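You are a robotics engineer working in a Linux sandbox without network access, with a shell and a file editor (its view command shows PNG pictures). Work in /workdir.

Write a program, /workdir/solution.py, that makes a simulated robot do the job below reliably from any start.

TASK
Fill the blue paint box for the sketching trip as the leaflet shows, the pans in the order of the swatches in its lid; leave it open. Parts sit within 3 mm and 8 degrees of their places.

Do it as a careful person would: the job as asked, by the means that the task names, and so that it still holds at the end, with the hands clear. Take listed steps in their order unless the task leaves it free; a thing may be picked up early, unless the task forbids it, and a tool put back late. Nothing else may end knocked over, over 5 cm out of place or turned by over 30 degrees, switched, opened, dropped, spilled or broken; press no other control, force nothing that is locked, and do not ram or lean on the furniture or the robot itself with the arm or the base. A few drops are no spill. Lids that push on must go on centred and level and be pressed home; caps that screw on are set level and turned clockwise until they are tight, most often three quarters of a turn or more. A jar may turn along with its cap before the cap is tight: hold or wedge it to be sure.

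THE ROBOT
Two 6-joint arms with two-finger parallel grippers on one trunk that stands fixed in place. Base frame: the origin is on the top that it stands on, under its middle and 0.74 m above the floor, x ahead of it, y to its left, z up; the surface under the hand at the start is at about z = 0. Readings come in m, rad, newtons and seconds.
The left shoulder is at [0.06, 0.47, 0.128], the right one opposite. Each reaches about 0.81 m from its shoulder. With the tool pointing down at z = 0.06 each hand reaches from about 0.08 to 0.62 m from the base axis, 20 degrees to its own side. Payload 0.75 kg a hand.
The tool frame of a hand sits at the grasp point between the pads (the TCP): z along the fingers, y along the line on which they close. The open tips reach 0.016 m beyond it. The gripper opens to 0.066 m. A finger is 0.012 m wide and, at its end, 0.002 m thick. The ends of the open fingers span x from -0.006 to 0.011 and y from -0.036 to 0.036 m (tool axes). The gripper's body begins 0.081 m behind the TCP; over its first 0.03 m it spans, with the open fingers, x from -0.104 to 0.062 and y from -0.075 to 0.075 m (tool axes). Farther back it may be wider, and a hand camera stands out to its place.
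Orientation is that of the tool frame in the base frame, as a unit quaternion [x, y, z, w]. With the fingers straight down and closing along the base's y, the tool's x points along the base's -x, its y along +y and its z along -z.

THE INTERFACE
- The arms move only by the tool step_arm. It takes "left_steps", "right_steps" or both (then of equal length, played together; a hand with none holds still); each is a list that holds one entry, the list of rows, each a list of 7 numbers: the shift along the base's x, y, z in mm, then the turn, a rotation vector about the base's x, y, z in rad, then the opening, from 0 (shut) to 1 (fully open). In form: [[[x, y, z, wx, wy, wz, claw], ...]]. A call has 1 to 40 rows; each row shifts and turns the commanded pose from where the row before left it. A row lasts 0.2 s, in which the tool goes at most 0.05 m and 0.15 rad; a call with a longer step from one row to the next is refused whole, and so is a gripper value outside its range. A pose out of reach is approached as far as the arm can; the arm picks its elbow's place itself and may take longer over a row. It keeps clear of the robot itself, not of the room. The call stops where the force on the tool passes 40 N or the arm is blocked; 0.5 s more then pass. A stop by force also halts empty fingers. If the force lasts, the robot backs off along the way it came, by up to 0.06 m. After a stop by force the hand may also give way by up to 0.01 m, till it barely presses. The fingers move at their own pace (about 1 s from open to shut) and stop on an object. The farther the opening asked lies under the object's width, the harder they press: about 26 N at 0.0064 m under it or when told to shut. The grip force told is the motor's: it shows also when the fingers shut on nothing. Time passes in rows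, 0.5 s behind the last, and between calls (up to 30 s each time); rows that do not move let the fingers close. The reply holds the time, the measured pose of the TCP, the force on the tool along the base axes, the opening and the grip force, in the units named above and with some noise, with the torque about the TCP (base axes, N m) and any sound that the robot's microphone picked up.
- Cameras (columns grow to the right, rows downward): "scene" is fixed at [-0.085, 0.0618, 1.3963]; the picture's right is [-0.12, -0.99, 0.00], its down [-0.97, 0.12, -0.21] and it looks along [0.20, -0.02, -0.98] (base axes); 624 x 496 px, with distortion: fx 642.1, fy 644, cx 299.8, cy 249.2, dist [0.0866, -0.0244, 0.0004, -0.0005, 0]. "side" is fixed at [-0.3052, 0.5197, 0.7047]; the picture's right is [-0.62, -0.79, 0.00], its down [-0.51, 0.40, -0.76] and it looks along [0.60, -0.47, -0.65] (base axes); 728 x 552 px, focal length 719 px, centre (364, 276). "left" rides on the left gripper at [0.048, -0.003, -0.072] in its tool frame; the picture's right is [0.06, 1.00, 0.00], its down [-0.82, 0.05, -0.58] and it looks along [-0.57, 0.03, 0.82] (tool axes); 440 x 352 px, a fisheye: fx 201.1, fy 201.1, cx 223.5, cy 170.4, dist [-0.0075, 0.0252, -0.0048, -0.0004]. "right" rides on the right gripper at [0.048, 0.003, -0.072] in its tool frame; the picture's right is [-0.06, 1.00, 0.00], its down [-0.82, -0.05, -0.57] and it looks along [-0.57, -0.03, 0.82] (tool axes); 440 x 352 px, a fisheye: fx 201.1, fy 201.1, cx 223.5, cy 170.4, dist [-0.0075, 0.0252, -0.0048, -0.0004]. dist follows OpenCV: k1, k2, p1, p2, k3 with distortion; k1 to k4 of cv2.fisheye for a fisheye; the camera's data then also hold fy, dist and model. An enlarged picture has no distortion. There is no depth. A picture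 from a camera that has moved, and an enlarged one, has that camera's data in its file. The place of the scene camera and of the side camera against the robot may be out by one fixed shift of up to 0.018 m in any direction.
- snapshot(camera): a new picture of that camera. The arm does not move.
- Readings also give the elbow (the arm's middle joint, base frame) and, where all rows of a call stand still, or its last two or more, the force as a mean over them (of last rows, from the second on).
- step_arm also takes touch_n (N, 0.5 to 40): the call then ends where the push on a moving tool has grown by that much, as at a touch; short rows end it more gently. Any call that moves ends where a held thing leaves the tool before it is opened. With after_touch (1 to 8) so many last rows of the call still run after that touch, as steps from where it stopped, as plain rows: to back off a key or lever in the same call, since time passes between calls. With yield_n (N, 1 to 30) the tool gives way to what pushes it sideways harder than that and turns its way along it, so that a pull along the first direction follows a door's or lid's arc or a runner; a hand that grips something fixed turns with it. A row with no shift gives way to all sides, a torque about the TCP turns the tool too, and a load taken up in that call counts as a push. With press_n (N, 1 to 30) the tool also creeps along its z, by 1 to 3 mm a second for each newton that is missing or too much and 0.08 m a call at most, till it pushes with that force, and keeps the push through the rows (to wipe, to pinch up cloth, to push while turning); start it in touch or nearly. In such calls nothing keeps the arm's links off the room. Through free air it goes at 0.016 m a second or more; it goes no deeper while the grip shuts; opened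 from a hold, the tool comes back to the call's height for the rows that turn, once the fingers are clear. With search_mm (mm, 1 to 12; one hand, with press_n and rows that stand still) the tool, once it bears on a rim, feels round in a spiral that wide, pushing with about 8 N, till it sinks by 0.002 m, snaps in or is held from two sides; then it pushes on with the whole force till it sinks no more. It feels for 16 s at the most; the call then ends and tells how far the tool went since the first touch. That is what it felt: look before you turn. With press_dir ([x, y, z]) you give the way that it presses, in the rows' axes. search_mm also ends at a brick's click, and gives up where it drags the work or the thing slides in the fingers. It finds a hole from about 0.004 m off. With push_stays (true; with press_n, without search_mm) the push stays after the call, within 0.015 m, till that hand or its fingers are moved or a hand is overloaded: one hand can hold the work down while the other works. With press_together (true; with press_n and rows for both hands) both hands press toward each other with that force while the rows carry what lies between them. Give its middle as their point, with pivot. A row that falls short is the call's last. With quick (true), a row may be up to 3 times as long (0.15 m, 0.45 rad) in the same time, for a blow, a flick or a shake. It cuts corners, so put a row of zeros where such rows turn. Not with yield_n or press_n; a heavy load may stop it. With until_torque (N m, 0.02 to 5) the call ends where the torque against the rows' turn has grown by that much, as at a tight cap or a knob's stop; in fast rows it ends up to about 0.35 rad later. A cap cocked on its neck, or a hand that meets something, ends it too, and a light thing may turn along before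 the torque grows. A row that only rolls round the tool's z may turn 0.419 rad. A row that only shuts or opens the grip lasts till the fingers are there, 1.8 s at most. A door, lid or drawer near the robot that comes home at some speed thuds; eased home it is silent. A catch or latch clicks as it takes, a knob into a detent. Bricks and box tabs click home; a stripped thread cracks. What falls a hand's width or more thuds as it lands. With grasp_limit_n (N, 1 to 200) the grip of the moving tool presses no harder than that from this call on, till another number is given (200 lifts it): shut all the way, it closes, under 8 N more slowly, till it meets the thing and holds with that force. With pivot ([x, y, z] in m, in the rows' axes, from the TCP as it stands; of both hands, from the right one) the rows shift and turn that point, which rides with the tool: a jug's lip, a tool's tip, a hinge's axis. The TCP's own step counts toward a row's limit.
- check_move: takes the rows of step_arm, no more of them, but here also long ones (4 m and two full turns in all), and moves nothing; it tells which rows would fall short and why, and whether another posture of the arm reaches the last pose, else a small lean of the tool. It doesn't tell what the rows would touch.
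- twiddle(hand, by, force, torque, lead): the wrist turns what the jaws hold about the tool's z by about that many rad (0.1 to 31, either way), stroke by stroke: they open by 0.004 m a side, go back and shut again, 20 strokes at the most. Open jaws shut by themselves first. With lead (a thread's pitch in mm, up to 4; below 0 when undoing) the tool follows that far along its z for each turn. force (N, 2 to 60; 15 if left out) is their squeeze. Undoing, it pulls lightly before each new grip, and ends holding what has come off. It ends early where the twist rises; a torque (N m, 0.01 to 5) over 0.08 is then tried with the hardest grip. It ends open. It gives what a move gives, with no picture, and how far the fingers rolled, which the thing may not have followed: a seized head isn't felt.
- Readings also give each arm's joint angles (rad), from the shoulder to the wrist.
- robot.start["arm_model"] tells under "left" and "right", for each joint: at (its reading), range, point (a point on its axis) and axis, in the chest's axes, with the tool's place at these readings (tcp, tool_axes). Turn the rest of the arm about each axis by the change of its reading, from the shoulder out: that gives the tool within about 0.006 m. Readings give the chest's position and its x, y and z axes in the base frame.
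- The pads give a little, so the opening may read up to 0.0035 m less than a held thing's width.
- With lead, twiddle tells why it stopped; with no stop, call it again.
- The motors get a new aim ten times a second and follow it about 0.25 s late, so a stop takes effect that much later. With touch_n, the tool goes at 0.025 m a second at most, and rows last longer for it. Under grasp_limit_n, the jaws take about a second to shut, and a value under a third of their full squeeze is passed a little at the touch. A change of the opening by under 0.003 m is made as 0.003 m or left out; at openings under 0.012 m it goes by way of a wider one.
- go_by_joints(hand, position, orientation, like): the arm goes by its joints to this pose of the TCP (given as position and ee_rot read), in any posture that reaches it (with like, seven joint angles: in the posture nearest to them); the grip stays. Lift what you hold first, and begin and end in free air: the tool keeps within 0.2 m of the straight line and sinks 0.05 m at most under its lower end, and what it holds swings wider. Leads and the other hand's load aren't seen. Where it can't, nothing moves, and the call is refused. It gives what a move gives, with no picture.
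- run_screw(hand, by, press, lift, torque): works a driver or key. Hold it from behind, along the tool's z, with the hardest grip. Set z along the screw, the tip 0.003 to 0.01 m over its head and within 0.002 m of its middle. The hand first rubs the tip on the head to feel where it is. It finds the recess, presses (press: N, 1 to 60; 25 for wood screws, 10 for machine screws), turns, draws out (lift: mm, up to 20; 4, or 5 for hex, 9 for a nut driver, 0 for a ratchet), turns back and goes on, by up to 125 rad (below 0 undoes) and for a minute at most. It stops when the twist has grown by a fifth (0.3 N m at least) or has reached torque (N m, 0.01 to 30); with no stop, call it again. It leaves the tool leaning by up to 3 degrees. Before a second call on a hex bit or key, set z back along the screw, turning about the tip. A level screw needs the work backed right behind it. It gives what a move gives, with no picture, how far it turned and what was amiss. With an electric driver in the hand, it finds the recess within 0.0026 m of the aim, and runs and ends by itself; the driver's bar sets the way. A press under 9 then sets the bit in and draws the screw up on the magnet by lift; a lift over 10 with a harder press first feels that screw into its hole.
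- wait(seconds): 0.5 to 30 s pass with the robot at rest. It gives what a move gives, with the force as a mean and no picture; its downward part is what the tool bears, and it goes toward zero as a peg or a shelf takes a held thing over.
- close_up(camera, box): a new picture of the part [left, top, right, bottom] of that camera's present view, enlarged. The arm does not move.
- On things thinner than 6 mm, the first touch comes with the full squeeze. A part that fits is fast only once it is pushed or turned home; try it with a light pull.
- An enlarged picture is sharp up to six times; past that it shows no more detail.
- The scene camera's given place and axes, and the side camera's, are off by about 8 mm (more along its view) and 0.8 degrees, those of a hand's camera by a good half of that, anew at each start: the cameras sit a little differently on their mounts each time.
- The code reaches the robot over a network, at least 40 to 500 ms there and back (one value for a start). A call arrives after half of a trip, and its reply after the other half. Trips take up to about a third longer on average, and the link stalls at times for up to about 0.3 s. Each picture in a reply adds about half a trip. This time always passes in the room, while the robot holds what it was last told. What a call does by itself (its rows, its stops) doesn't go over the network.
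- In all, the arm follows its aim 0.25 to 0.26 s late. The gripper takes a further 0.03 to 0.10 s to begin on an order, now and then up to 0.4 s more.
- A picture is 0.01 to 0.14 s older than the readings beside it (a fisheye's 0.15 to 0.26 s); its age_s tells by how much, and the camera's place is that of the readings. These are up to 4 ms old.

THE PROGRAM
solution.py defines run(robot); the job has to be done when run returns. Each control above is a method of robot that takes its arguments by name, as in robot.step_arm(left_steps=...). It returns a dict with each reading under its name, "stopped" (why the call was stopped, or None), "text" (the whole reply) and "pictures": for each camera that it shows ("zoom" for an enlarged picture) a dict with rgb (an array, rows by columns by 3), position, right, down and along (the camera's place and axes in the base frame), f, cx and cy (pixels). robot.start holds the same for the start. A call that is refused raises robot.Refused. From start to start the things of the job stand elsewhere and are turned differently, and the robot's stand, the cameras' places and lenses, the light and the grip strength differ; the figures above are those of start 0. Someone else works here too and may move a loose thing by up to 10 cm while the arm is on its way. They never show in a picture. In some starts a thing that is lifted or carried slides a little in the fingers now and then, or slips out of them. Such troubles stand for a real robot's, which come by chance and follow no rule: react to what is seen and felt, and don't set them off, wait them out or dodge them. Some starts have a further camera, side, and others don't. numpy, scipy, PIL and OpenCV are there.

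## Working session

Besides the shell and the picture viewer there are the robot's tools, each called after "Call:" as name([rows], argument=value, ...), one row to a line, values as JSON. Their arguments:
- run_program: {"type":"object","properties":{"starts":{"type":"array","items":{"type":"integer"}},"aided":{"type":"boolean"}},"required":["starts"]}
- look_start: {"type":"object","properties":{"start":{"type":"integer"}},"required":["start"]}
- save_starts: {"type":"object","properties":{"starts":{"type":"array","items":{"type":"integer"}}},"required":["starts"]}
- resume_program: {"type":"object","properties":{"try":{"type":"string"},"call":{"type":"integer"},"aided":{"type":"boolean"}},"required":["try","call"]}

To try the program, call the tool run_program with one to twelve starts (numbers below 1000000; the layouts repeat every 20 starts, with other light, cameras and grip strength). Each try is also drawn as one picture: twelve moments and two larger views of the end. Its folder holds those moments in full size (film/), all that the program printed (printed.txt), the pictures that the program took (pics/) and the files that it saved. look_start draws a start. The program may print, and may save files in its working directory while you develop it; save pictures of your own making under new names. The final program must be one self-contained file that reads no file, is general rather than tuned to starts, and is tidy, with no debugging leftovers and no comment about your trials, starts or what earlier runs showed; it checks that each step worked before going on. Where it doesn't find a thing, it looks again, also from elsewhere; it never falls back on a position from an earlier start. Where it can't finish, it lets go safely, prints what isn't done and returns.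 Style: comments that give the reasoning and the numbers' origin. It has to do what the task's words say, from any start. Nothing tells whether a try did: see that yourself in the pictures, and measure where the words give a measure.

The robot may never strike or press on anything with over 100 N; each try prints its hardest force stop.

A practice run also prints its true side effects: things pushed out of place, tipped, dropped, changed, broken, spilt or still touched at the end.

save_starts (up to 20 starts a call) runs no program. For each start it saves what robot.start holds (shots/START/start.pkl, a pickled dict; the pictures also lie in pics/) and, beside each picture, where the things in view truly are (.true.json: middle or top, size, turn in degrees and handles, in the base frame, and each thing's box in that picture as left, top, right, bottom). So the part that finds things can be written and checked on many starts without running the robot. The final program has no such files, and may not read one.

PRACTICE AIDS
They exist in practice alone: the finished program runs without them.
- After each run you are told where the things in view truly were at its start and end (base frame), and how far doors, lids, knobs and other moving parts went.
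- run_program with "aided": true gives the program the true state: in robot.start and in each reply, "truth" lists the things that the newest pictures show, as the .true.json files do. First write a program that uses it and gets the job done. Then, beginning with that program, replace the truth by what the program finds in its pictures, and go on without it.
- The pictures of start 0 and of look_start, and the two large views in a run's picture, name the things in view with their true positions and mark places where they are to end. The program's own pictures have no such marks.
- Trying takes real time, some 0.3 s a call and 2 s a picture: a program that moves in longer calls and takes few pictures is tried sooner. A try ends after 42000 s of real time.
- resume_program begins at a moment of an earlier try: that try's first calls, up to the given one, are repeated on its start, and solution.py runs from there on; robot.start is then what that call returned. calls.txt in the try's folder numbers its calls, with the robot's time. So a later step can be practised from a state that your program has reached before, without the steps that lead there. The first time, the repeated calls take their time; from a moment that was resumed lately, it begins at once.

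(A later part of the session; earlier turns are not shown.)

Call:
run_program(starts=[1,2,3,6,8,11,13,14,15,17,18,19], aided=true)

```text
start 1: the program ran to its end; ended at 125 s after 70 calls; force stops 0; side effects: none; picture: runs/008_start1/film.png
truly, at the start (base frame, m): blue paint box middle [0.26, 0.01, 0.008], turned -90.0 degrees; large yellow paint pan middle [0.327, 0.333, 0.006], turned -136.0 degrees; large orange paint pan middle [0.25, 0.341, 0.006], turned 18.0 degrees; large red paint pan middle [0.229, 0.405, 0.006], turned 113.0 degrees; large pink paint pan middle [0.318, 0.193, 0.006], turned -74.0 degrees; large purple paint pan middle [0.107, 0.153, 0.006], turned 1.0 degrees; large blue paint pan middle [0.176, 0.376, 0.006], turned -157.0 degrees; large teal paint pan middle [0.273, 0.259, 0.006], turned 37.0 degrees; large green paint pan middle [0.124, 0.054, 0.006], turned 149.0 degrees; large beige paint pan middle [0.409, 0.16, 0.006], turned -15.0 degrees; large brown paint pan middle [0.434, 0.223, 0.006], turned -83.0 degrees; large grey paint pan middle [0.451, 0.303, 0.006], turned -38.0 degrees; large black paint pan middle [0.171, 0.17, 0.006], turned 59.0 degrees; little water cup middle [0.254, -0.298, 0.011], turned 44.0 degrees; little water cup middle [0.339, -0.258, 0.011], turned -120.0 degrees; blotting block middle [0.043, -0.227, 0.01], turned -108.0 degrees
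truly, at the end (base frame, m): blue paint box middle [0.26, 0.01, 0.008], turned -90.0 degrees; large yellow paint pan middle [0.327, 0.333, 0.006], turned -136.0 degrees; large orange paint pan middle [0.25, 0.341, 0.006], turned 18.0 degrees; large red paint pan middle [0.229, 0.405, 0.006], turned 113.0 degrees; large pink paint pan middle [0.318, 0.193, 0.006], turned -74.0 degrees; large purple paint pan middle [0.107, 0.153, 0.006], turned 1.0 degrees; large blue paint pan middle [0.176, 0.376, 0.006], turned -157.0 degrees; large teal paint pan middle [0.273, 0.259, 0.006], turned 37.0 degrees; large green paint pan middle [0.124, 0.054, 0.006], turned 149.0 degrees; large beige paint pan middle [0.409, 0.16, 0.006], turned -15.0 degrees; large brown paint pan middle [0.434, 0.223, 0.006], turned -83.0 degrees; large grey paint pan middle [0.451, 0.303, 0.006], turned -38.0 degrees; large black paint pan middle [0.171, 0.17, 0.006], turned 59.0 degrees; little water cup middle [0.254, -0.298, 0.011], turned 44.0 degrees; little water cup middle [0.339, -0.258, 0.011], turned -120.0 degrees; blotting block middle [0.043, -0.227, 0.01], turned -108.0 degrees

start 2: the program ran to its end; ended at 121 s after 70 calls; force stops 0; side effects: none; picture: runs/008_start2/film.png
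truly, at the start (base frame, m): blue paint box middle [0.319, -0.024, 0.008], turned -90.0 degrees; large yellow paint pan middle [0.274, 0.19, 0.006], turned 109.0 degrees; large orange paint pan middle [0.183, 0.025, 0.006], turned 116.0 degrees; large red paint pan middle [0.206, 0.106, 0.006], turned 75.0 degrees; large pink paint pan middle [0.354, 0.26, 0.006], turned 119.0 degrees; large purple paint pan middle [0.469, 0.181, 0.006], turned -90.0 degrees; large blue paint pan middle [0.509, 0.292, 0.006], turned 70.0 degrees; large teal paint pan middle [0.422, 0.127, 0.006], turned -6.0 degrees; large green paint pan middle [0.061, 0.227, 0.006], turned 82.0 degrees; large beige paint pan middle [0.346, 0.169, 0.006], turned -173.0 degrees; large brown paint pan middle [0.147, 0.208, 0.006], turned 180.0 degrees; large grey paint pan middle [0.394, 0.327, 0.006], turned 100.0 degrees; large black paint pan middle [0.268, 0.129, 0.006], turned 167.0 degrees; little water cup middle [0.412, -0.415, 0.011], turned -87.0 degrees; little water cup middle [0.414, -0.183, 0.011], turned -97.0 degrees; blotting block middle [0.111, -0.056, 0.01], turned -169.0 degrees
truly, at the end (base frame, m): blue paint box middle [0.319, -0.024, 0.008], turned -90.0 degrees; large yellow paint pan middle [0.274, 0.19, 0.006], turned 109.0 degrees; large orange paint pan middle [0.183, 0.025, 0.006], turned 116.0 degrees; large red paint pan middle [0.206, 0.106, 0.006], turned 75.0 degrees; large pink paint pan middle [0.354, 0.26, 0.006], turned 119.0 degrees; large purple paint pan middle [0.469, 0.181, 0.006], turned -90.0 degrees; large blue paint pan middle [0.509, 0.292, 0.006], turned 70.0 degrees; large teal paint pan middle [0.422, 0.127, 0.006], turned -6.0 degrees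; large green paint pan middle [0.061, 0.227, 0.006], turned 82.0 degrees; large beige paint pan middle [0.346, 0.169, 0.006], turned -173.0 degrees; large brown paint pan middle [0.147, 0.208, 0.006], turned 180.0 degrees; large grey paint pan middle [0.394, 0.327, 0.006], turned 100.0 degrees; large black paint pan middle [0.268, 0.129, 0.006], turned 167.0 degrees; little water cup middle [0.412, -0.415, 0.011], turned -87.0 degrees; little water cup middle [0.414, -0.183, 0.011], turned -97.0 degrees; blotting block middle [0.111, -0.056, 0.01], turned -169.0 degrees

start 3: the program ran to its end; ended at 119 s after 70 calls; force stops 0; side effects: none; picture: runs/008_start3/film.png
truly, at the start (base frame, m): blue paint box middle [0.31, 0.042, 0.008], turned -89.0 degrees; large yellow paint pan middle [0.248, -0.123, 0.006], turned 30.0 degrees; large orange paint pan middle [0.307, 0.362, 0.006], turned 64.0 degrees; large red paint pan middle [0.235, 0.225, 0.006], turned -135.0 degrees; large pink paint pan middle [0.292, 0.434, 0.006], turned -178.0 degrees; large purple paint pan middle [0.389, 0.214, 0.006], turned -55.0 degrees; large blue paint pan middle [0.456, 0.207, 0.006], turned -22.0 degrees; large teal paint pan middle [0.422, 0.295, 0.006], turned 85.0 degrees; large green paint pan middle [0.491, 0.366, 0.006], turned 63.0 degrees; large beige paint pan middle [0.362, 0.505, 0.006], turned 48.0 degrees; large brown paint pan middle [0.399, 0.454, 0.006], turned -141.0 degrees; large grey paint pan middle [0.303, 0.308, 0.006], turned -28.0 degrees; large black paint pan middle [0.192, 0.075, 0.006], turned -155.0 degrees; little water cup middle [0.087, -0.122, 0.011], turned -71.0 degrees; little water cup middle [0.11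, -0.001, 0.011], turned 38.0 degrees; blotting block middle [0.411, -0.115, 0.01], turned -69.0 degrees
truly, at the end (base frame, m): blue paint box middle [0.31, 0.042, 0.008], turned -89.0 degrees; large yellow paint pan middle [0.248, -0.123, 0.006], turned 30.0 degrees; large orange paint pan middle [0.307, 0.362, 0.006], turned 64.0 degrees; large red paint pan middle [0.235, 0.225, 0.006], turned -135.0 degrees; large pink paint pan middle [0.292, 0.434, 0.006], turned -178.0 degrees; large purple paint pan middle [0.389, 0.214, 0.006], turned -55.0 degrees; large blue paint pan middle [0.456, 0.207, 0.006], turned -22.0 degrees; large teal paint pan middle [0.422, 0.295, 0.006], turned 85.0 degrees; large green paint pan middle [0.491, 0.366, 0.006], turned 63.0 degrees; large beige paint pan middle [0.362, 0.505, 0.006], turned 48.0 degrees; large brown paint pan middle [0.399, 0.454, 0.006], turned -141.0 degrees; large grey paint pan middle [0.303, 0.308, 0.006], turned -28.0 degrees; large black paint pan middle [0.192, 0.075, 0.006], turned -155.0 degrees; little water cup middle [0.087, -0.122, 0.011], turned -71.0 degrees; little water cup middle [0.11, -0.001, 0.011], turned 38.0 degrees; blotting block middle [0.411, -0.115, 0.01], turned -69.0 degrees

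start 6: the program ran to its end; ended at 126 s after 70 calls; force stops 0; side effects: none; picture: runs/008_start6/film.png
truly, at the start (base frame, m): blue paint box middle [0.279, -0.047, 0.008], turned -88.0 degrees; large yellow paint pan middle [0.382, 0.244, 0.006], turned 118.0 degrees; large orange paint pan middle [0.148, 0.174, 0.006], turned -10.0 degrees; large red paint pan middle [0.435, 0.14, 0.006], turned -77.0 degrees; large pink paint pan middle [0.366, 0.131, 0.006], turned 46.0 degrees; large purple paint pan middle [0.137, 0.241, 0.006], turned -148.0 degrees; large blue paint pan middle [0.197, 0.105, 0.006], turned -27.0 degrees; large teal paint pan middle [0.144, 0.297, 0.006], turned -35.0 degrees; large green paint pan middle [0.257, 0.364, 0.006], turned -51.0 degrees; large beige paint pan middle [0.485, 0.176, 0.006], turned 66.0 degrees; large brown paint pan middle [0.315, 0.207, 0.006], turned 52.0 degrees; large grey paint pan middle [0.252, 0.163, 0.006], turned -33.0 degrees; large black paint pan middle [0.313, 0.291, 0.006], turned 90.0 degrees; little water cup middle [0.21, -0.329, 0.011], turned 94.0 degrees; little water cup middle [0.128, -0.34, 0.011], turned 81.0 degrees; blotting block middle [0.102, -0.173, 0.01], turned -3.0 degrees
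truly, at the end (base frame, m): blue paint box middle [0.213, -0.054, 0.008], turned -84.0 degrees; large yellow paint pan middle [0.382, 0.244, 0.006], turned 118.0 degrees; large orange paint pan middle [0.148, 0.174, 0.006], turned -10.0 degrees; large red paint pan middle [0.435, 0.14, 0.006], turned -77.0 degrees; large pink paint pan middle [0.366, 0.131, 0.006], turned 46.0 degrees; large purple paint pan middle [0.137, 0.241, 0.006], turned -148.0 degrees; large blue paint pan middle [0.197, 0.105, 0.006], turned -27.0 degrees; large teal paint pan middle [0.144, 0.297, 0.006], turned -35.0 degrees; large green paint pan middle [0.257, 0.364, 0.006], turned -51.0 degrees; large beige paint pan middle [0.485, 0.176, 0.006], turned 66.0 degrees; large brown paint pan middle [0.315, 0.207, 0.006], turned 52.0 degrees; large grey paint pan middle [0.252, 0.163, 0.006], turned -33.0 degrees; large black paint pan middle [0.313, 0.291, 0.006], turned 90.0 degrees; little water cup middle [0.21, -0.329, 0.011], turned 94.0 degrees; little water cup middle [0.128, -0.34, 0.011], turned 81.0 degrees; blotting block middle [0.102, -0.173, 0.01], turned -3.0 degrees

start 8: the program ran to its end; ended at 123 s after 70 calls; force stops 0; side effects: none; picture: runs/008_start8/film.png
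truly, at the start (base frame, m): blue paint box middle [0.26, -0.04, 0.008], turned -90.0 degrees; large yellow paint pan middle [0.141, 0.069, 0.006], turned -178.0 degrees; large orange paint pan middle [0.098, 0.283, 0.006], turned -74.0 degrees; large red paint pan middle [0.149, 0.271, 0.006], turned -105.0 degrees; large pink paint pan middle [0.279, 0.22, 0.006], turned -3.0 degrees; large purple paint pan middle [0.244, 0.281, 0.006], turned -84.0 degrees; large blue paint pan middle [0.45, 0.224, 0.006], turned 161.0 degrees; large teal paint pan middle [0.289, 0.142, 0.006], turned 95.0 degrees; large green paint pan middle [0.219, 0.224, 0.006], turned 150.0 degrees; large beige paint pan middle [0.092, 0.002, 0.006], turned -55.0 degrees; large brown paint pan middle [0.426, 0.109, 0.006], turned -57.0 degrees; large grey paint pan middle [0.372, 0.113, 0.006], turned 147.0 degrees; large black paint pan middle [0.397, 0.272, 0.006], turned 134.0 degrees; little water cup middle [0.057, -0.31, 0.011], turned 173.0 degrees; little water cup middle [0.405, -0.358, 0.011], turned 118.0 degrees; blotting block middle [0.448, -0.455, 0.01], turned -171.0 degrees
truly, at the end (base frame, m): blue paint box middle [0.26, -0.04, 0.008], turned -90.0 degrees; large yellow paint pan middle [0.141, 0.069, 0.006], turned -178.0 degrees; large orange paint pan middle [0.098, 0.283, 0.006], turned -74.0 degrees; large red paint pan middle [0.149, 0.271, 0.006], turned -105.0 degrees; large pink paint pan middle [0.279, 0.22, 0.006], turned -3.0 degrees; large purple paint pan middle [0.244, 0.281, 0.006], turned -84.0 degrees; large blue paint pan middle [0.45, 0.224, 0.006], turned 161.0 degrees; large teal paint pan middle [0.289, 0.142, 0.006], turned 95.0 degrees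; large green paint pan middle [0.219, 0.224, 0.006], turned 150.0 degrees; large beige paint pan middle [0.092, 0.002, 0.006], turned -55.0 degrees; large brown paint pan middle [0.426, 0.109, 0.006], turned -57.0 degrees; large grey paint pan middle [0.372, 0.113, 0.006], turned 147.0 degrees; large black paint pan middle [0.397, 0.272, 0.006], turned 134.0 degrees; little water cup middle [0.057, -0.31, 0.011], turned 173.0 degrees; little water cup middle [0.405, -0.358, 0.011], turned 118.0 degrees; blotting block middle [0.448, -0.455, 0.01], turned -171.0 degrees

start 11: the program ran to its end; ended at 105 s after 65 calls; force stops 0; side effects: none; picture: runs/008_start11/film.png
truly, at the start (base frame, m): blue paint box middle [0.31, 0.06, 0.008], turned -90.0 degrees; large yellow paint pan middle [0.253, 0.333, 0.006], turned 174.0 degrees; large orange paint pan middle [0.333, 0.248, 0.006], turned 103.0 degrees; large red paint pan middle [0.475, 0.26, 0.006], turned -93.0 degrees; large pink paint pan middle [0.25, 0.283, 0.006], turned -49.0 degrees; large purple paint pan middle [0.181, 0.156, 0.006], turned 65.0 degrees; large blue paint pan middle [0.333, 0.375, 0.006], turned -27.0 degrees; large teal paint pan middle [0.128, 0.202, 0.006], turned 111.0 degrees; large green paint pan middle [0.468, 0.38, 0.006], turned -25.0 degrees; large beige paint pan middle [0.249, 0.215, 0.006], turned 179.0 degrees; large brown paint pan middle [0.473, 0.187, 0.006], turned 159.0 degrees; large grey paint pan middle [0.4, 0.249, 0.006], turned 81.0 degrees; large black paint pan middle [0.426, 0.206, 0.006], turned -7.0 degrees; little water cup middle [0.506, -0.221, 0.011], turned 91.0 degrees; little water cup middle [0.251, -0.272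, 0.011], turned 5.0 degrees; blotting block middle [0.227, -0.096, 0.01], turned 99.0 degrees
truly, at the end (base frame, m): blue paint box middle [0.31, 0.06, 0.008], turned -90.0 degrees; large yellow paint pan middle [0.253, 0.333, 0.006], turned 174.0 degrees; large orange paint pan middle [0.333, 0.248, 0.006], turned 103.0 degrees; large red paint pan middle [0.475, 0.26, 0.006], turned -93.0 degrees; large pink paint pan middle [0.25, 0.283, 0.006], turned -49.0 degrees; large purple paint pan middle [0.181, 0.156, 0.006], turned 65.0 degrees; large blue paint pan middle [0.333, 0.375, 0.006], turned -27.0 degrees; large teal paint pan middle [0.128, 0.202, 0.006], turned 111.0 degrees; large green paint pan middle [0.468, 0.38, 0.006], turned -25.0 degrees; large beige paint pan middle [0.249, 0.215, 0.006], turned 179.0 degrees; large brown paint pan middle [0.473, 0.187, 0.006], turned 159.0 degrees; large grey paint pan middle [0.4, 0.249, 0.006], turned 81.0 degrees; large black paint pan middle [0.426, 0.206, 0.006], turned -7.0 degrees; little water cup middle [0.506, -0.221, 0.011], turned 91.0 degrees; little water cup middle [0.251, -0.272, 0.011], turned 5.0 degrees; blotting block middle [0.227, -0.096, 0.01], turned 99.0 degrees
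skip right [ 0.37 -0.04  0.22]
skip right [ 0.33 -0.04  0.12]

start 13: the program crashed; ended at 69 s after 40 calls; force stops 0; side effects: none; picture: runs/008_start13/film.png
truly, at the start (base frame, m): blue paint box middle [0.183, -0.033, 0.008], turned -103.0 degrees; large yellow paint pan middle [0.139, 0.27, 0.006], turned -106.0 degrees; large orange paint pan middle [0.172, 0.153, 0.006], turned -130.0 degrees; large red paint pan middle [0.359, 0.095, 0.006], turned 140.0 degrees; large pink paint pan middle [0.314, 0.277, 0.006], turned 20.0 degrees; large purple paint pan middle [0.361, 0.366, 0.006], turned 66.0 degrees; large blue paint pan middle [0.061, 0.304, 0.006], turned 158.0 degrees; large teal paint pan middle [0.106, 0.173, 0.006], turned 164.0 degrees; large green paint pan middle [0.276, 0.38, 0.006], turned -41.0 degrees; large beige paint pan middle [0.258, 0.249, 0.006], turned 99.0 degrees; large brown paint pan middle [0.042, 0.248, 0.006], turned -69.0 degrees; large grey paint pan middle [0.366, 0.175, 0.006], turned -101.0 degrees; large black paint pan middle [0.246, 0.135, 0.006], turned 7.0 degrees; little water cup middle [0.027, -0.21, 0.011], turned -7.0 degrees; little water cup middle [0.009, -0.285, 0.011], turned 127.0 degrees; blotting block middle [0.264, -0.356, 0.01], turned 110.0 degrees
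truly, at the end (base frame, m): blue paint box middle [0.183, -0.033, 0.008], turned -103.0 degrees; large yellow paint pan middle [0.139, 0.27, 0.006], turned -106.0 degrees; large orange paint pan middle [0.172, 0.153, 0.006], turned -130.0 degrees; large red paint pan middle [0.359, 0.095, 0.006], turned 140.0 degrees; large pink paint pan middle [0.314, 0.277, 0.006], turned 20.0 degrees; large purple paint pan middle [0.361, 0.366, 0.006], turned 66.0 degrees; large blue paint pan middle [0.061, 0.304, 0.006], turned 158.0 degrees; large teal paint pan middle [0.106, 0.173, 0.006], turned 164.0 degrees; large green paint pan middle [0.276, 0.38, 0.006], turned -41.0 degrees; large beige paint pan middle [0.258, 0.249, 0.006], turned 99.0 degrees; large brown paint pan middle [0.042, 0.248, 0.006], turned -69.0 degrees; large grey paint pan middle [0.366, 0.175, 0.006], turned -101.0 degrees; large black paint pan middle [0.246, 0.135, 0.006], turned 7.0 degrees; little water cup middle [0.027, -0.21, 0.011], turned -7.0 degrees; little water cup middle [0.009, -0.285, 0.011], turned 127.0 degrees; blotting block middle [0.264, -0.356, 0.01], turned 110.0 degrees
Traceback (most recent call last):
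  File "solution.py", line 82, in run
    go(h,park[h],tool(0))
    ~~^^^^^^^^^^^^^^^^^^^
  File "solution.py", line 59, in go
    for i in range(0,len(rows),40): d.last=robot.step_arm(**{h+'_steps':[rows[i:i+40]]})
                                           ~~~~~~~~~~~~~~^^^^^^^^^^^^^^^^^^^^^^^^^^^^^^^
Refused: row 1 steps farther than a row can; nothing moved

start 14: the program ran to its end; ended at 111 s after 70 calls; force stops 0; side effects: none; picture: runs/008_start14/film.png
truly, at the start (base frame, m): blue paint box middle [0.213, -0.006, 0.008], turned -88.0 degrees; large yellow paint pan middle [0.194, 0.384, 0.006], turned 51.0 degrees; large orange paint pan middle [0.084, 0.01, 0.006], turned -12.0 degrees; large red paint pan middle [0.34, 0.123, 0.006], turned -99.0 degrees; large pink paint pan middle [0.37, 0.195, 0.006], turned 34.0 degrees; large purple paint pan middle [0.199, 0.236, 0.006], turned -12.0 degrees; large blue paint pan middle [0.221, 0.154, 0.006], turned 153.0 degrees; large teal paint pan middle [0.072, 0.092, 0.006], turned -122.0 degrees; large green paint pan middle [0.323, 0.255, 0.006], turned -175.0 degrees; large beige paint pan middle [0.319, 0.206, 0.006], turned -121.0 degrees; large brown paint pan middle [0.064, 0.274, 0.006], turned -1.0 degrees; large grey paint pan middle [0.401, 0.381, 0.006], turned 151.0 degrees; large black paint pan middle [0.164, 0.313, 0.006], turned 157.0 degrees; little water cup middle [-0.031, -0.2, 0.011], turned -71.0 degrees; little water cup middle [0.346, -0.238, 0.011], turned -71.0 degrees; blotting block middle [-0.016, -0.106, 0.01], turned 43.0 degrees
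truly, at the end (base frame, m): blue paint box middle [0.213, -0.006, 0.008], turned -88.0 degrees; large yellow paint pan middle [0.194, 0.384, 0.006], turned 51.0 degrees; large orange paint pan middle [0.084, 0.01, 0.006], turned -12.0 degrees; large red paint pan middle [0.34, 0.123, 0.006], turned -99.0 degrees; large pink paint pan middle [0.37, 0.195, 0.006], turned 34.0 degrees; large purple paint pan middle [0.199, 0.236, 0.006], turned -12.0 degrees; large blue paint pan middle [0.221, 0.154, 0.006], turned 153.0 degrees; large teal paint pan middle [0.072, 0.092, 0.006], turned -122.0 degrees; large green paint pan middle [0.323, 0.255, 0.006], turned -175.0 degrees; large beige paint pan middle [0.319, 0.206, 0.006], turned -121.0 degrees; large brown paint pan middle [0.064, 0.274, 0.006], turned -1.0 degrees; large grey paint pan middle [0.401, 0.381, 0.006], turned 151.0 degrees; large black paint pan middle [0.164, 0.313, 0.006], turned 157.0 degrees; little water cup middle [-0.031, -0.2, 0.011], turned -71.0 degrees; little water cup middle [0.346, -0.238, 0.011], turned -71.0 degrees; blotting block middle [-0.016, -0.106, 0.01], turned 43.0 degrees

start 15: the program ran to its end; ended at 130 s after 70 calls; force stops 0; side effects: none; picture: runs/008_start15/film.png
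truly, at the start (base frame, m): blue paint box middle [0.211, -0.021, 0.008], turned -87.0 degrees; large yellow paint pan middle [0.425, 0.274, 0.006], turned 97.0 degrees; large orange paint pan middle [0.187, 0.15, 0.006], turned -58.0 degrees; large red paint pan middle [0.369, 0.381, 0.006], turned -69.0 degrees; large pink paint pan middle [0.149, 0.285, 0.006], turned -34.0 degrees; large purple paint pan middle [0.11, 0.172, 0.006], turned 6.0 degrees; large blue paint pan middle [0.32, 0.329, 0.006], turned -128.0 degrees; large teal paint pan middle [-0.029, 0.19, 0.006], turned 169.0 degrees; large green paint pan middle [0.161, 0.353, 0.006], turned 13.0 degrees; large beige paint pan middle [0.09, 0.027, 0.006], turned -74.0 degrees; large brown paint pan middle [0.4, 0.139, 0.006], turned -10.0 degrees; large grey paint pan middle [0.357, 0.212, 0.006], turned 77.0 degrees; large black paint pan middle [0.313, 0.15, 0.006], turned 168.0 degrees; little water cup middle [0.358, -0.199, 0.011], turned -171.0 degrees; little water cup middle [0.064, -0.11, 0.011], turned 131.0 degrees; blotting block middle [0.137, -0.281, 0.01], turned 2.0 degrees
truly, at the end (base frame, m): blue paint box middle [0.197, -0.048, 0.008], turned -82.0 degrees; large yellow paint pan middle [0.425, 0.274, 0.006], turned 97.0 degrees; large orange paint pan middle [0.187, 0.15, 0.006], turned -58.0 degrees; large red paint pan middle [0.369, 0.381, 0.006], turned -69.0 degrees; large pink paint pan middle [0.149, 0.285, 0.006], turned -34.0 degrees; large purple paint pan middle [0.11, 0.172, 0.006], turned 6.0 degrees; large blue paint pan middle [0.32, 0.329, 0.006], turned -128.0 degrees; large teal paint pan middle [-0.029, 0.19, 0.006], turned 169.0 degrees; large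 green paint pan middle [0.161, 0.353, 0.006], turned 13.0 degrees; large beige paint pan middle [0.09, 0.027, 0.006], turned -74.0 degrees; large brown paint pan middle [0.4, 0.139, 0.006], turned -10.0 degrees; large grey paint pan middle [0.357, 0.212, 0.006], turned 77.0 degrees; large black paint pan middle [0.313, 0.15, 0.006], turned 168.0 degrees; little water cup middle [0.358, -0.199, 0.011], turned -171.0 degrees; little water cup middle [0.064, -0.11, 0.011], turned 131.0 degrees; blotting block middle [0.137, -0.281, 0.01], turned 2.0 degrees

start 17: the program ran to its end; ended at 119 s after 70 calls; force stops 0; side effects: none; picture: runs/008_start17/film.png
truly, at the start (base frame, m): blue paint box middle [0.231, -0.045, 0.008], turned -91.0 degrees; large yellow paint pan middle [0.389, 0.199, 0.006], turned -17.0 degrees; large orange paint pan middle [0.435, 0.337, 0.006], turned 132.0 degrees; large red paint pan middle [0.136, 0.202, 0.006], turned 149.0 degrees; large pink paint pan middle [0.255, 0.23, 0.006], turned -116.0 degrees; large purple paint pan middle [0.289, 0.375, 0.006], turned 92.0 degrees; large blue paint pan middle [0.336, 0.253, 0.006], turned 130.0 degrees; large teal paint pan middle [0.485, 0.294, 0.006], turned 14.0 degrees; large green paint pan middle [0.271, 0.307, 0.006], turned 143.0 degrees; large beige paint pan middle [0.191, 0.106, 0.006], turned 85.0 degrees; large brown paint pan middle [0.444, 0.145, 0.006], turned 2.0 degrees; large grey paint pan middle [0.347, 0.143, 0.006], turned -48.0 degrees; large black paint pan middle [0.338, 0.319, 0.006], turned -52.0 degrees; little water cup middle [0.256, -0.399, 0.011], turned -106.0 degrees; little water cup middle [0.41, -0.394, 0.011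], turned 171.0 degrees; blotting block middle [0.454, -0.308, 0.01], turned 149.0 degrees
truly, at the end (base frame, m): blue paint box middle [0.231, -0.045, 0.008], turned -91.0 degrees; large yellow paint pan middle [0.389, 0.199, 0.006], turned -17.0 degrees; large orange paint pan middle [0.435, 0.337, 0.006], turned 132.0 degrees; large red paint pan middle [0.136, 0.202, 0.006], turned 149.0 degrees; large pink paint pan middle [0.255, 0.23, 0.006], turned -116.0 degrees; large purple paint pan middle [0.289, 0.375, 0.006], turned 92.0 degrees; large blue paint pan middle [0.336, 0.253, 0.006], turned 130.0 degrees; large teal paint pan middle [0.485, 0.294, 0.006], turned 14.0 degrees; large green paint pan middle [0.271, 0.307, 0.006], turned 143.0 degrees; large beige paint pan middle [0.191, 0.106, 0.006], turned 85.0 degrees; large brown paint pan middle [0.444, 0.145, 0.006], turned 2.0 degrees; large grey paint pan middle [0.347, 0.143, 0.006], turned -48.0 degrees; large black paint pan middle [0.338, 0.319, 0.006], turned -52.0 degrees; little water cup middle [0.256, -0.399, 0.011], turned -106.0 degrees; little water cup middle [0.41, -0.394, 0.011], turned 171.0 degrees; blotting block middle [0.454, -0.308, 0.01], turned 149.0 degrees

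start 18: the program ran to its end; ended at 129 s after 69 calls; force stops 0; side effects: none; picture: runs/008_start18/film.png
truly, at the start (base frame, m): blue paint box middle [0.309, -0.054, 0.008], turned -93.0 degrees; large yellow paint pan middle [0.27, 0.194, 0.006], turned 116.0 degrees; large orange paint pan middle [0.466, 0.079, 0.006], turned -93.0 degrees; large red paint pan middle [0.324, 0.173, 0.006], turned -73.0 degrees; large pink paint pan middle [0.412, 0.216, 0.006], turned 152.0 degrees; large purple paint pan middle [0.174, -0.033, 0.006], turned 94.0 degrees; large blue paint pan middle [0.484, 0.12, 0.006], turned -117.0 degrees; large teal paint pan middle [0.39, 0.284, 0.006], turned -63.0 degrees; large green paint pan middle [0.289, 0.347, 0.006], turned 163.0 degrees; large beige paint pan middle [0.474, 0.214, 0.006], turned -56.0 degrees; large brown paint pan middle [0.196, 0.125, 0.006], turned 41.0 degrees; large grey paint pan middle [0.128, 0.238, 0.006], turned 19.0 degrees; large black paint pan middle [0.53, 0.253, 0.006], turned -80.0 degrees; little water cup middle [0.516, -0.4, 0.011], turned 63.0 degrees; little water cup middle [0.441, -0.281, 0.011], turned -161.0 degrees; blotting block middle [0.264, -0.403, 0.01], turned -126.0 degrees
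truly, at the end (base frame, m): blue paint box middle [0.309, -0.054, 0.008], turned -93.0 degrees; large yellow paint pan middle [0.27, 0.194, 0.006], turned 116.0 degrees; large orange paint pan middle [0.466, 0.079, 0.006], turned -93.0 degrees; large red paint pan middle [0.324, 0.173, 0.006], turned -73.0 degrees; large pink paint pan middle [0.412, 0.216, 0.006], turned 152.0 degrees; large purple paint pan middle [0.174, -0.033, 0.006], turned 94.0 degrees; large blue paint pan middle [0.484, 0.12, 0.006], turned -117.0 degrees; large teal paint pan middle [0.39, 0.284, 0.006], turned -63.0 degrees; large green paint pan middle [0.289, 0.347, 0.006], turned 163.0 degrees; large beige paint pan middle [0.474, 0.214, 0.006], turned -56.0 degrees; large brown paint pan middle [0.196, 0.125, 0.006], turned 41.0 degrees; large grey paint pan middle [0.128, 0.238, 0.006], turned 19.0 degrees; large black paint pan middle [0.53, 0.253, 0.006], turned -80.0 degrees; little water cup middle [0.516, -0.4, 0.011], turned 63.0 degrees; little water cup middle [0.441, -0.281, 0.011], turned -161.0 degrees; blotting block middle [0.264, -0.403, 0.01], turned -126.0 degrees

start 19: the program ran to its end; ended at 111 s after 70 calls; force stops 0; side effects: none; picture: runs/008_start19/film.png
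truly, at the start (base frame, m): blue paint box middle [0.26, 0.01, 0.008], turned -90.0 degrees; large yellow paint pan middle [0.141, 0.273, 0.006], turned 79.0 degrees; large orange paint pan middle [0.368, 0.197, 0.006], turned -79.0 degrees; large red paint pan middle [0.068, 0.234, 0.006], turned -165.0 degrees; large pink paint pan middle [0.231, 0.239, 0.006], turned 117.0 degrees; large purple paint pan middle [0.243, 0.305, 0.006], turned -157.0 degrees; large blue paint pan middle [0.426, 0.234, 0.006], turned 73.0 degrees; large teal paint pan middle [0.17, 0.178, 0.006], turned 117.0 degrees; large green paint pan middle [0.135, 0.026, 0.006], turned -24.0 degrees; large beige paint pan middle [0.17, 0.321, 0.006], turned 140.0 degrees; large brown paint pan middle [0.32, 0.198, 0.006], turned -4.0 degrees; large grey paint pan middle [0.376, 0.304, 0.006], turned -161.0 degrees; large black paint pan middle [0.125, 0.134, 0.006], turned 89.0 degrees; little water cup middle [0.389, -0.149, 0.011], turned -176.0 degrees; little water cup middle [0.405, -0.23, 0.011], turned 54.0 degrees; blotting block middle [0.125, -0.114, 0.01], turned -171.0 degrees
truly, at the end (base frame, m): blue paint box middle [0.26, 0.01, 0.008], turned -90.0 degrees; large yellow paint pan middle [0.141, 0.273, 0.006], turned 79.0 degrees; large orange paint pan middle [0.368, 0.197, 0.006], turned -79.0 degrees; large red paint pan middle [0.068, 0.234, 0.006], turned -165.0 degrees; large pink paint pan middle [0.231, 0.239, 0.006], turned 117.0 degrees; large purple paint pan middle [0.243, 0.305, 0.006], turned -157.0 degrees; large blue paint pan middle [0.426, 0.234, 0.006], turned 73.0 degrees; large teal paint pan middle [0.17, 0.178, 0.006], turned 117.0 degrees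; large green paint pan middle [0.135, 0.026, 0.006], turned -24.0 degrees; large beige paint pan middle [0.17, 0.321, 0.006], turned 140.0 degrees; large brown paint pan middle [0.32, 0.198, 0.006], turned -4.0 degrees; large grey paint pan middle [0.376, 0.304, 0.006], turned -161.0 degrees; large black paint pan middle [0.125, 0.134, 0.006], turned 89.0 degrees; little water cup middle [0.389, -0.149, 0.011], turned -176.0 degrees; little water cup middle [0.405, -0.23, 0.011], turned 54.0 degrees; blotting block middle [0.125, -0.114, 0.01], turned -171.0 degrees
```

```bash
cd /workdir; ls runs; du -sh runs; df -h . | tail -1
```

```text
002_start0
003_start0
004_start0
005_start0
006_start0
007_start0
008_start1
008_start11
008_start13
008_start14
008_start15
008_start17
008_start18
008_start19
008_start2
008_start3
008_start6
008_start8
702M	runs
/dev/vda        252G  2.2G   80G   3% /
```

```bash
cd /workdir && ls dev runs && wc -l dev/*.py solution.py
```

```text
dev:
a1.pkl
a1.py
a2.pkl
a2.py
a3.py
a4.py
a5.py
a6.py
a7.py
a8.py
base.py
boxfit0.py
geo.py
kin.py
m.png
m2.png
mont.py
plot.py
sc0.png
sc1.png
sc2.png
sc3.png
sc4.png

runs:
002_start0
003_start0
004_start0
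005_start0
006_start0
007_start0
008_start1
008_start11
008_start13
008_start14
008_start15
008_start17
008_start18
008_start19
008_start2
008_start3
008_start6
008_start8
   21 dev/a1.py
   32 dev/a2.py
   24 dev/a3.py
   14 dev/a4.py
   16 dev/a5.py
   24 dev/a6.py
   30 dev/a7.py
   12 dev/a8.py
   28 dev/base.py
   55 dev/boxfit0.py
   24 dev/geo.py
   18 dev/kin.py
   11 dev/mont.py
   15 dev/plot.py
   84 solution.py
  408 total
```

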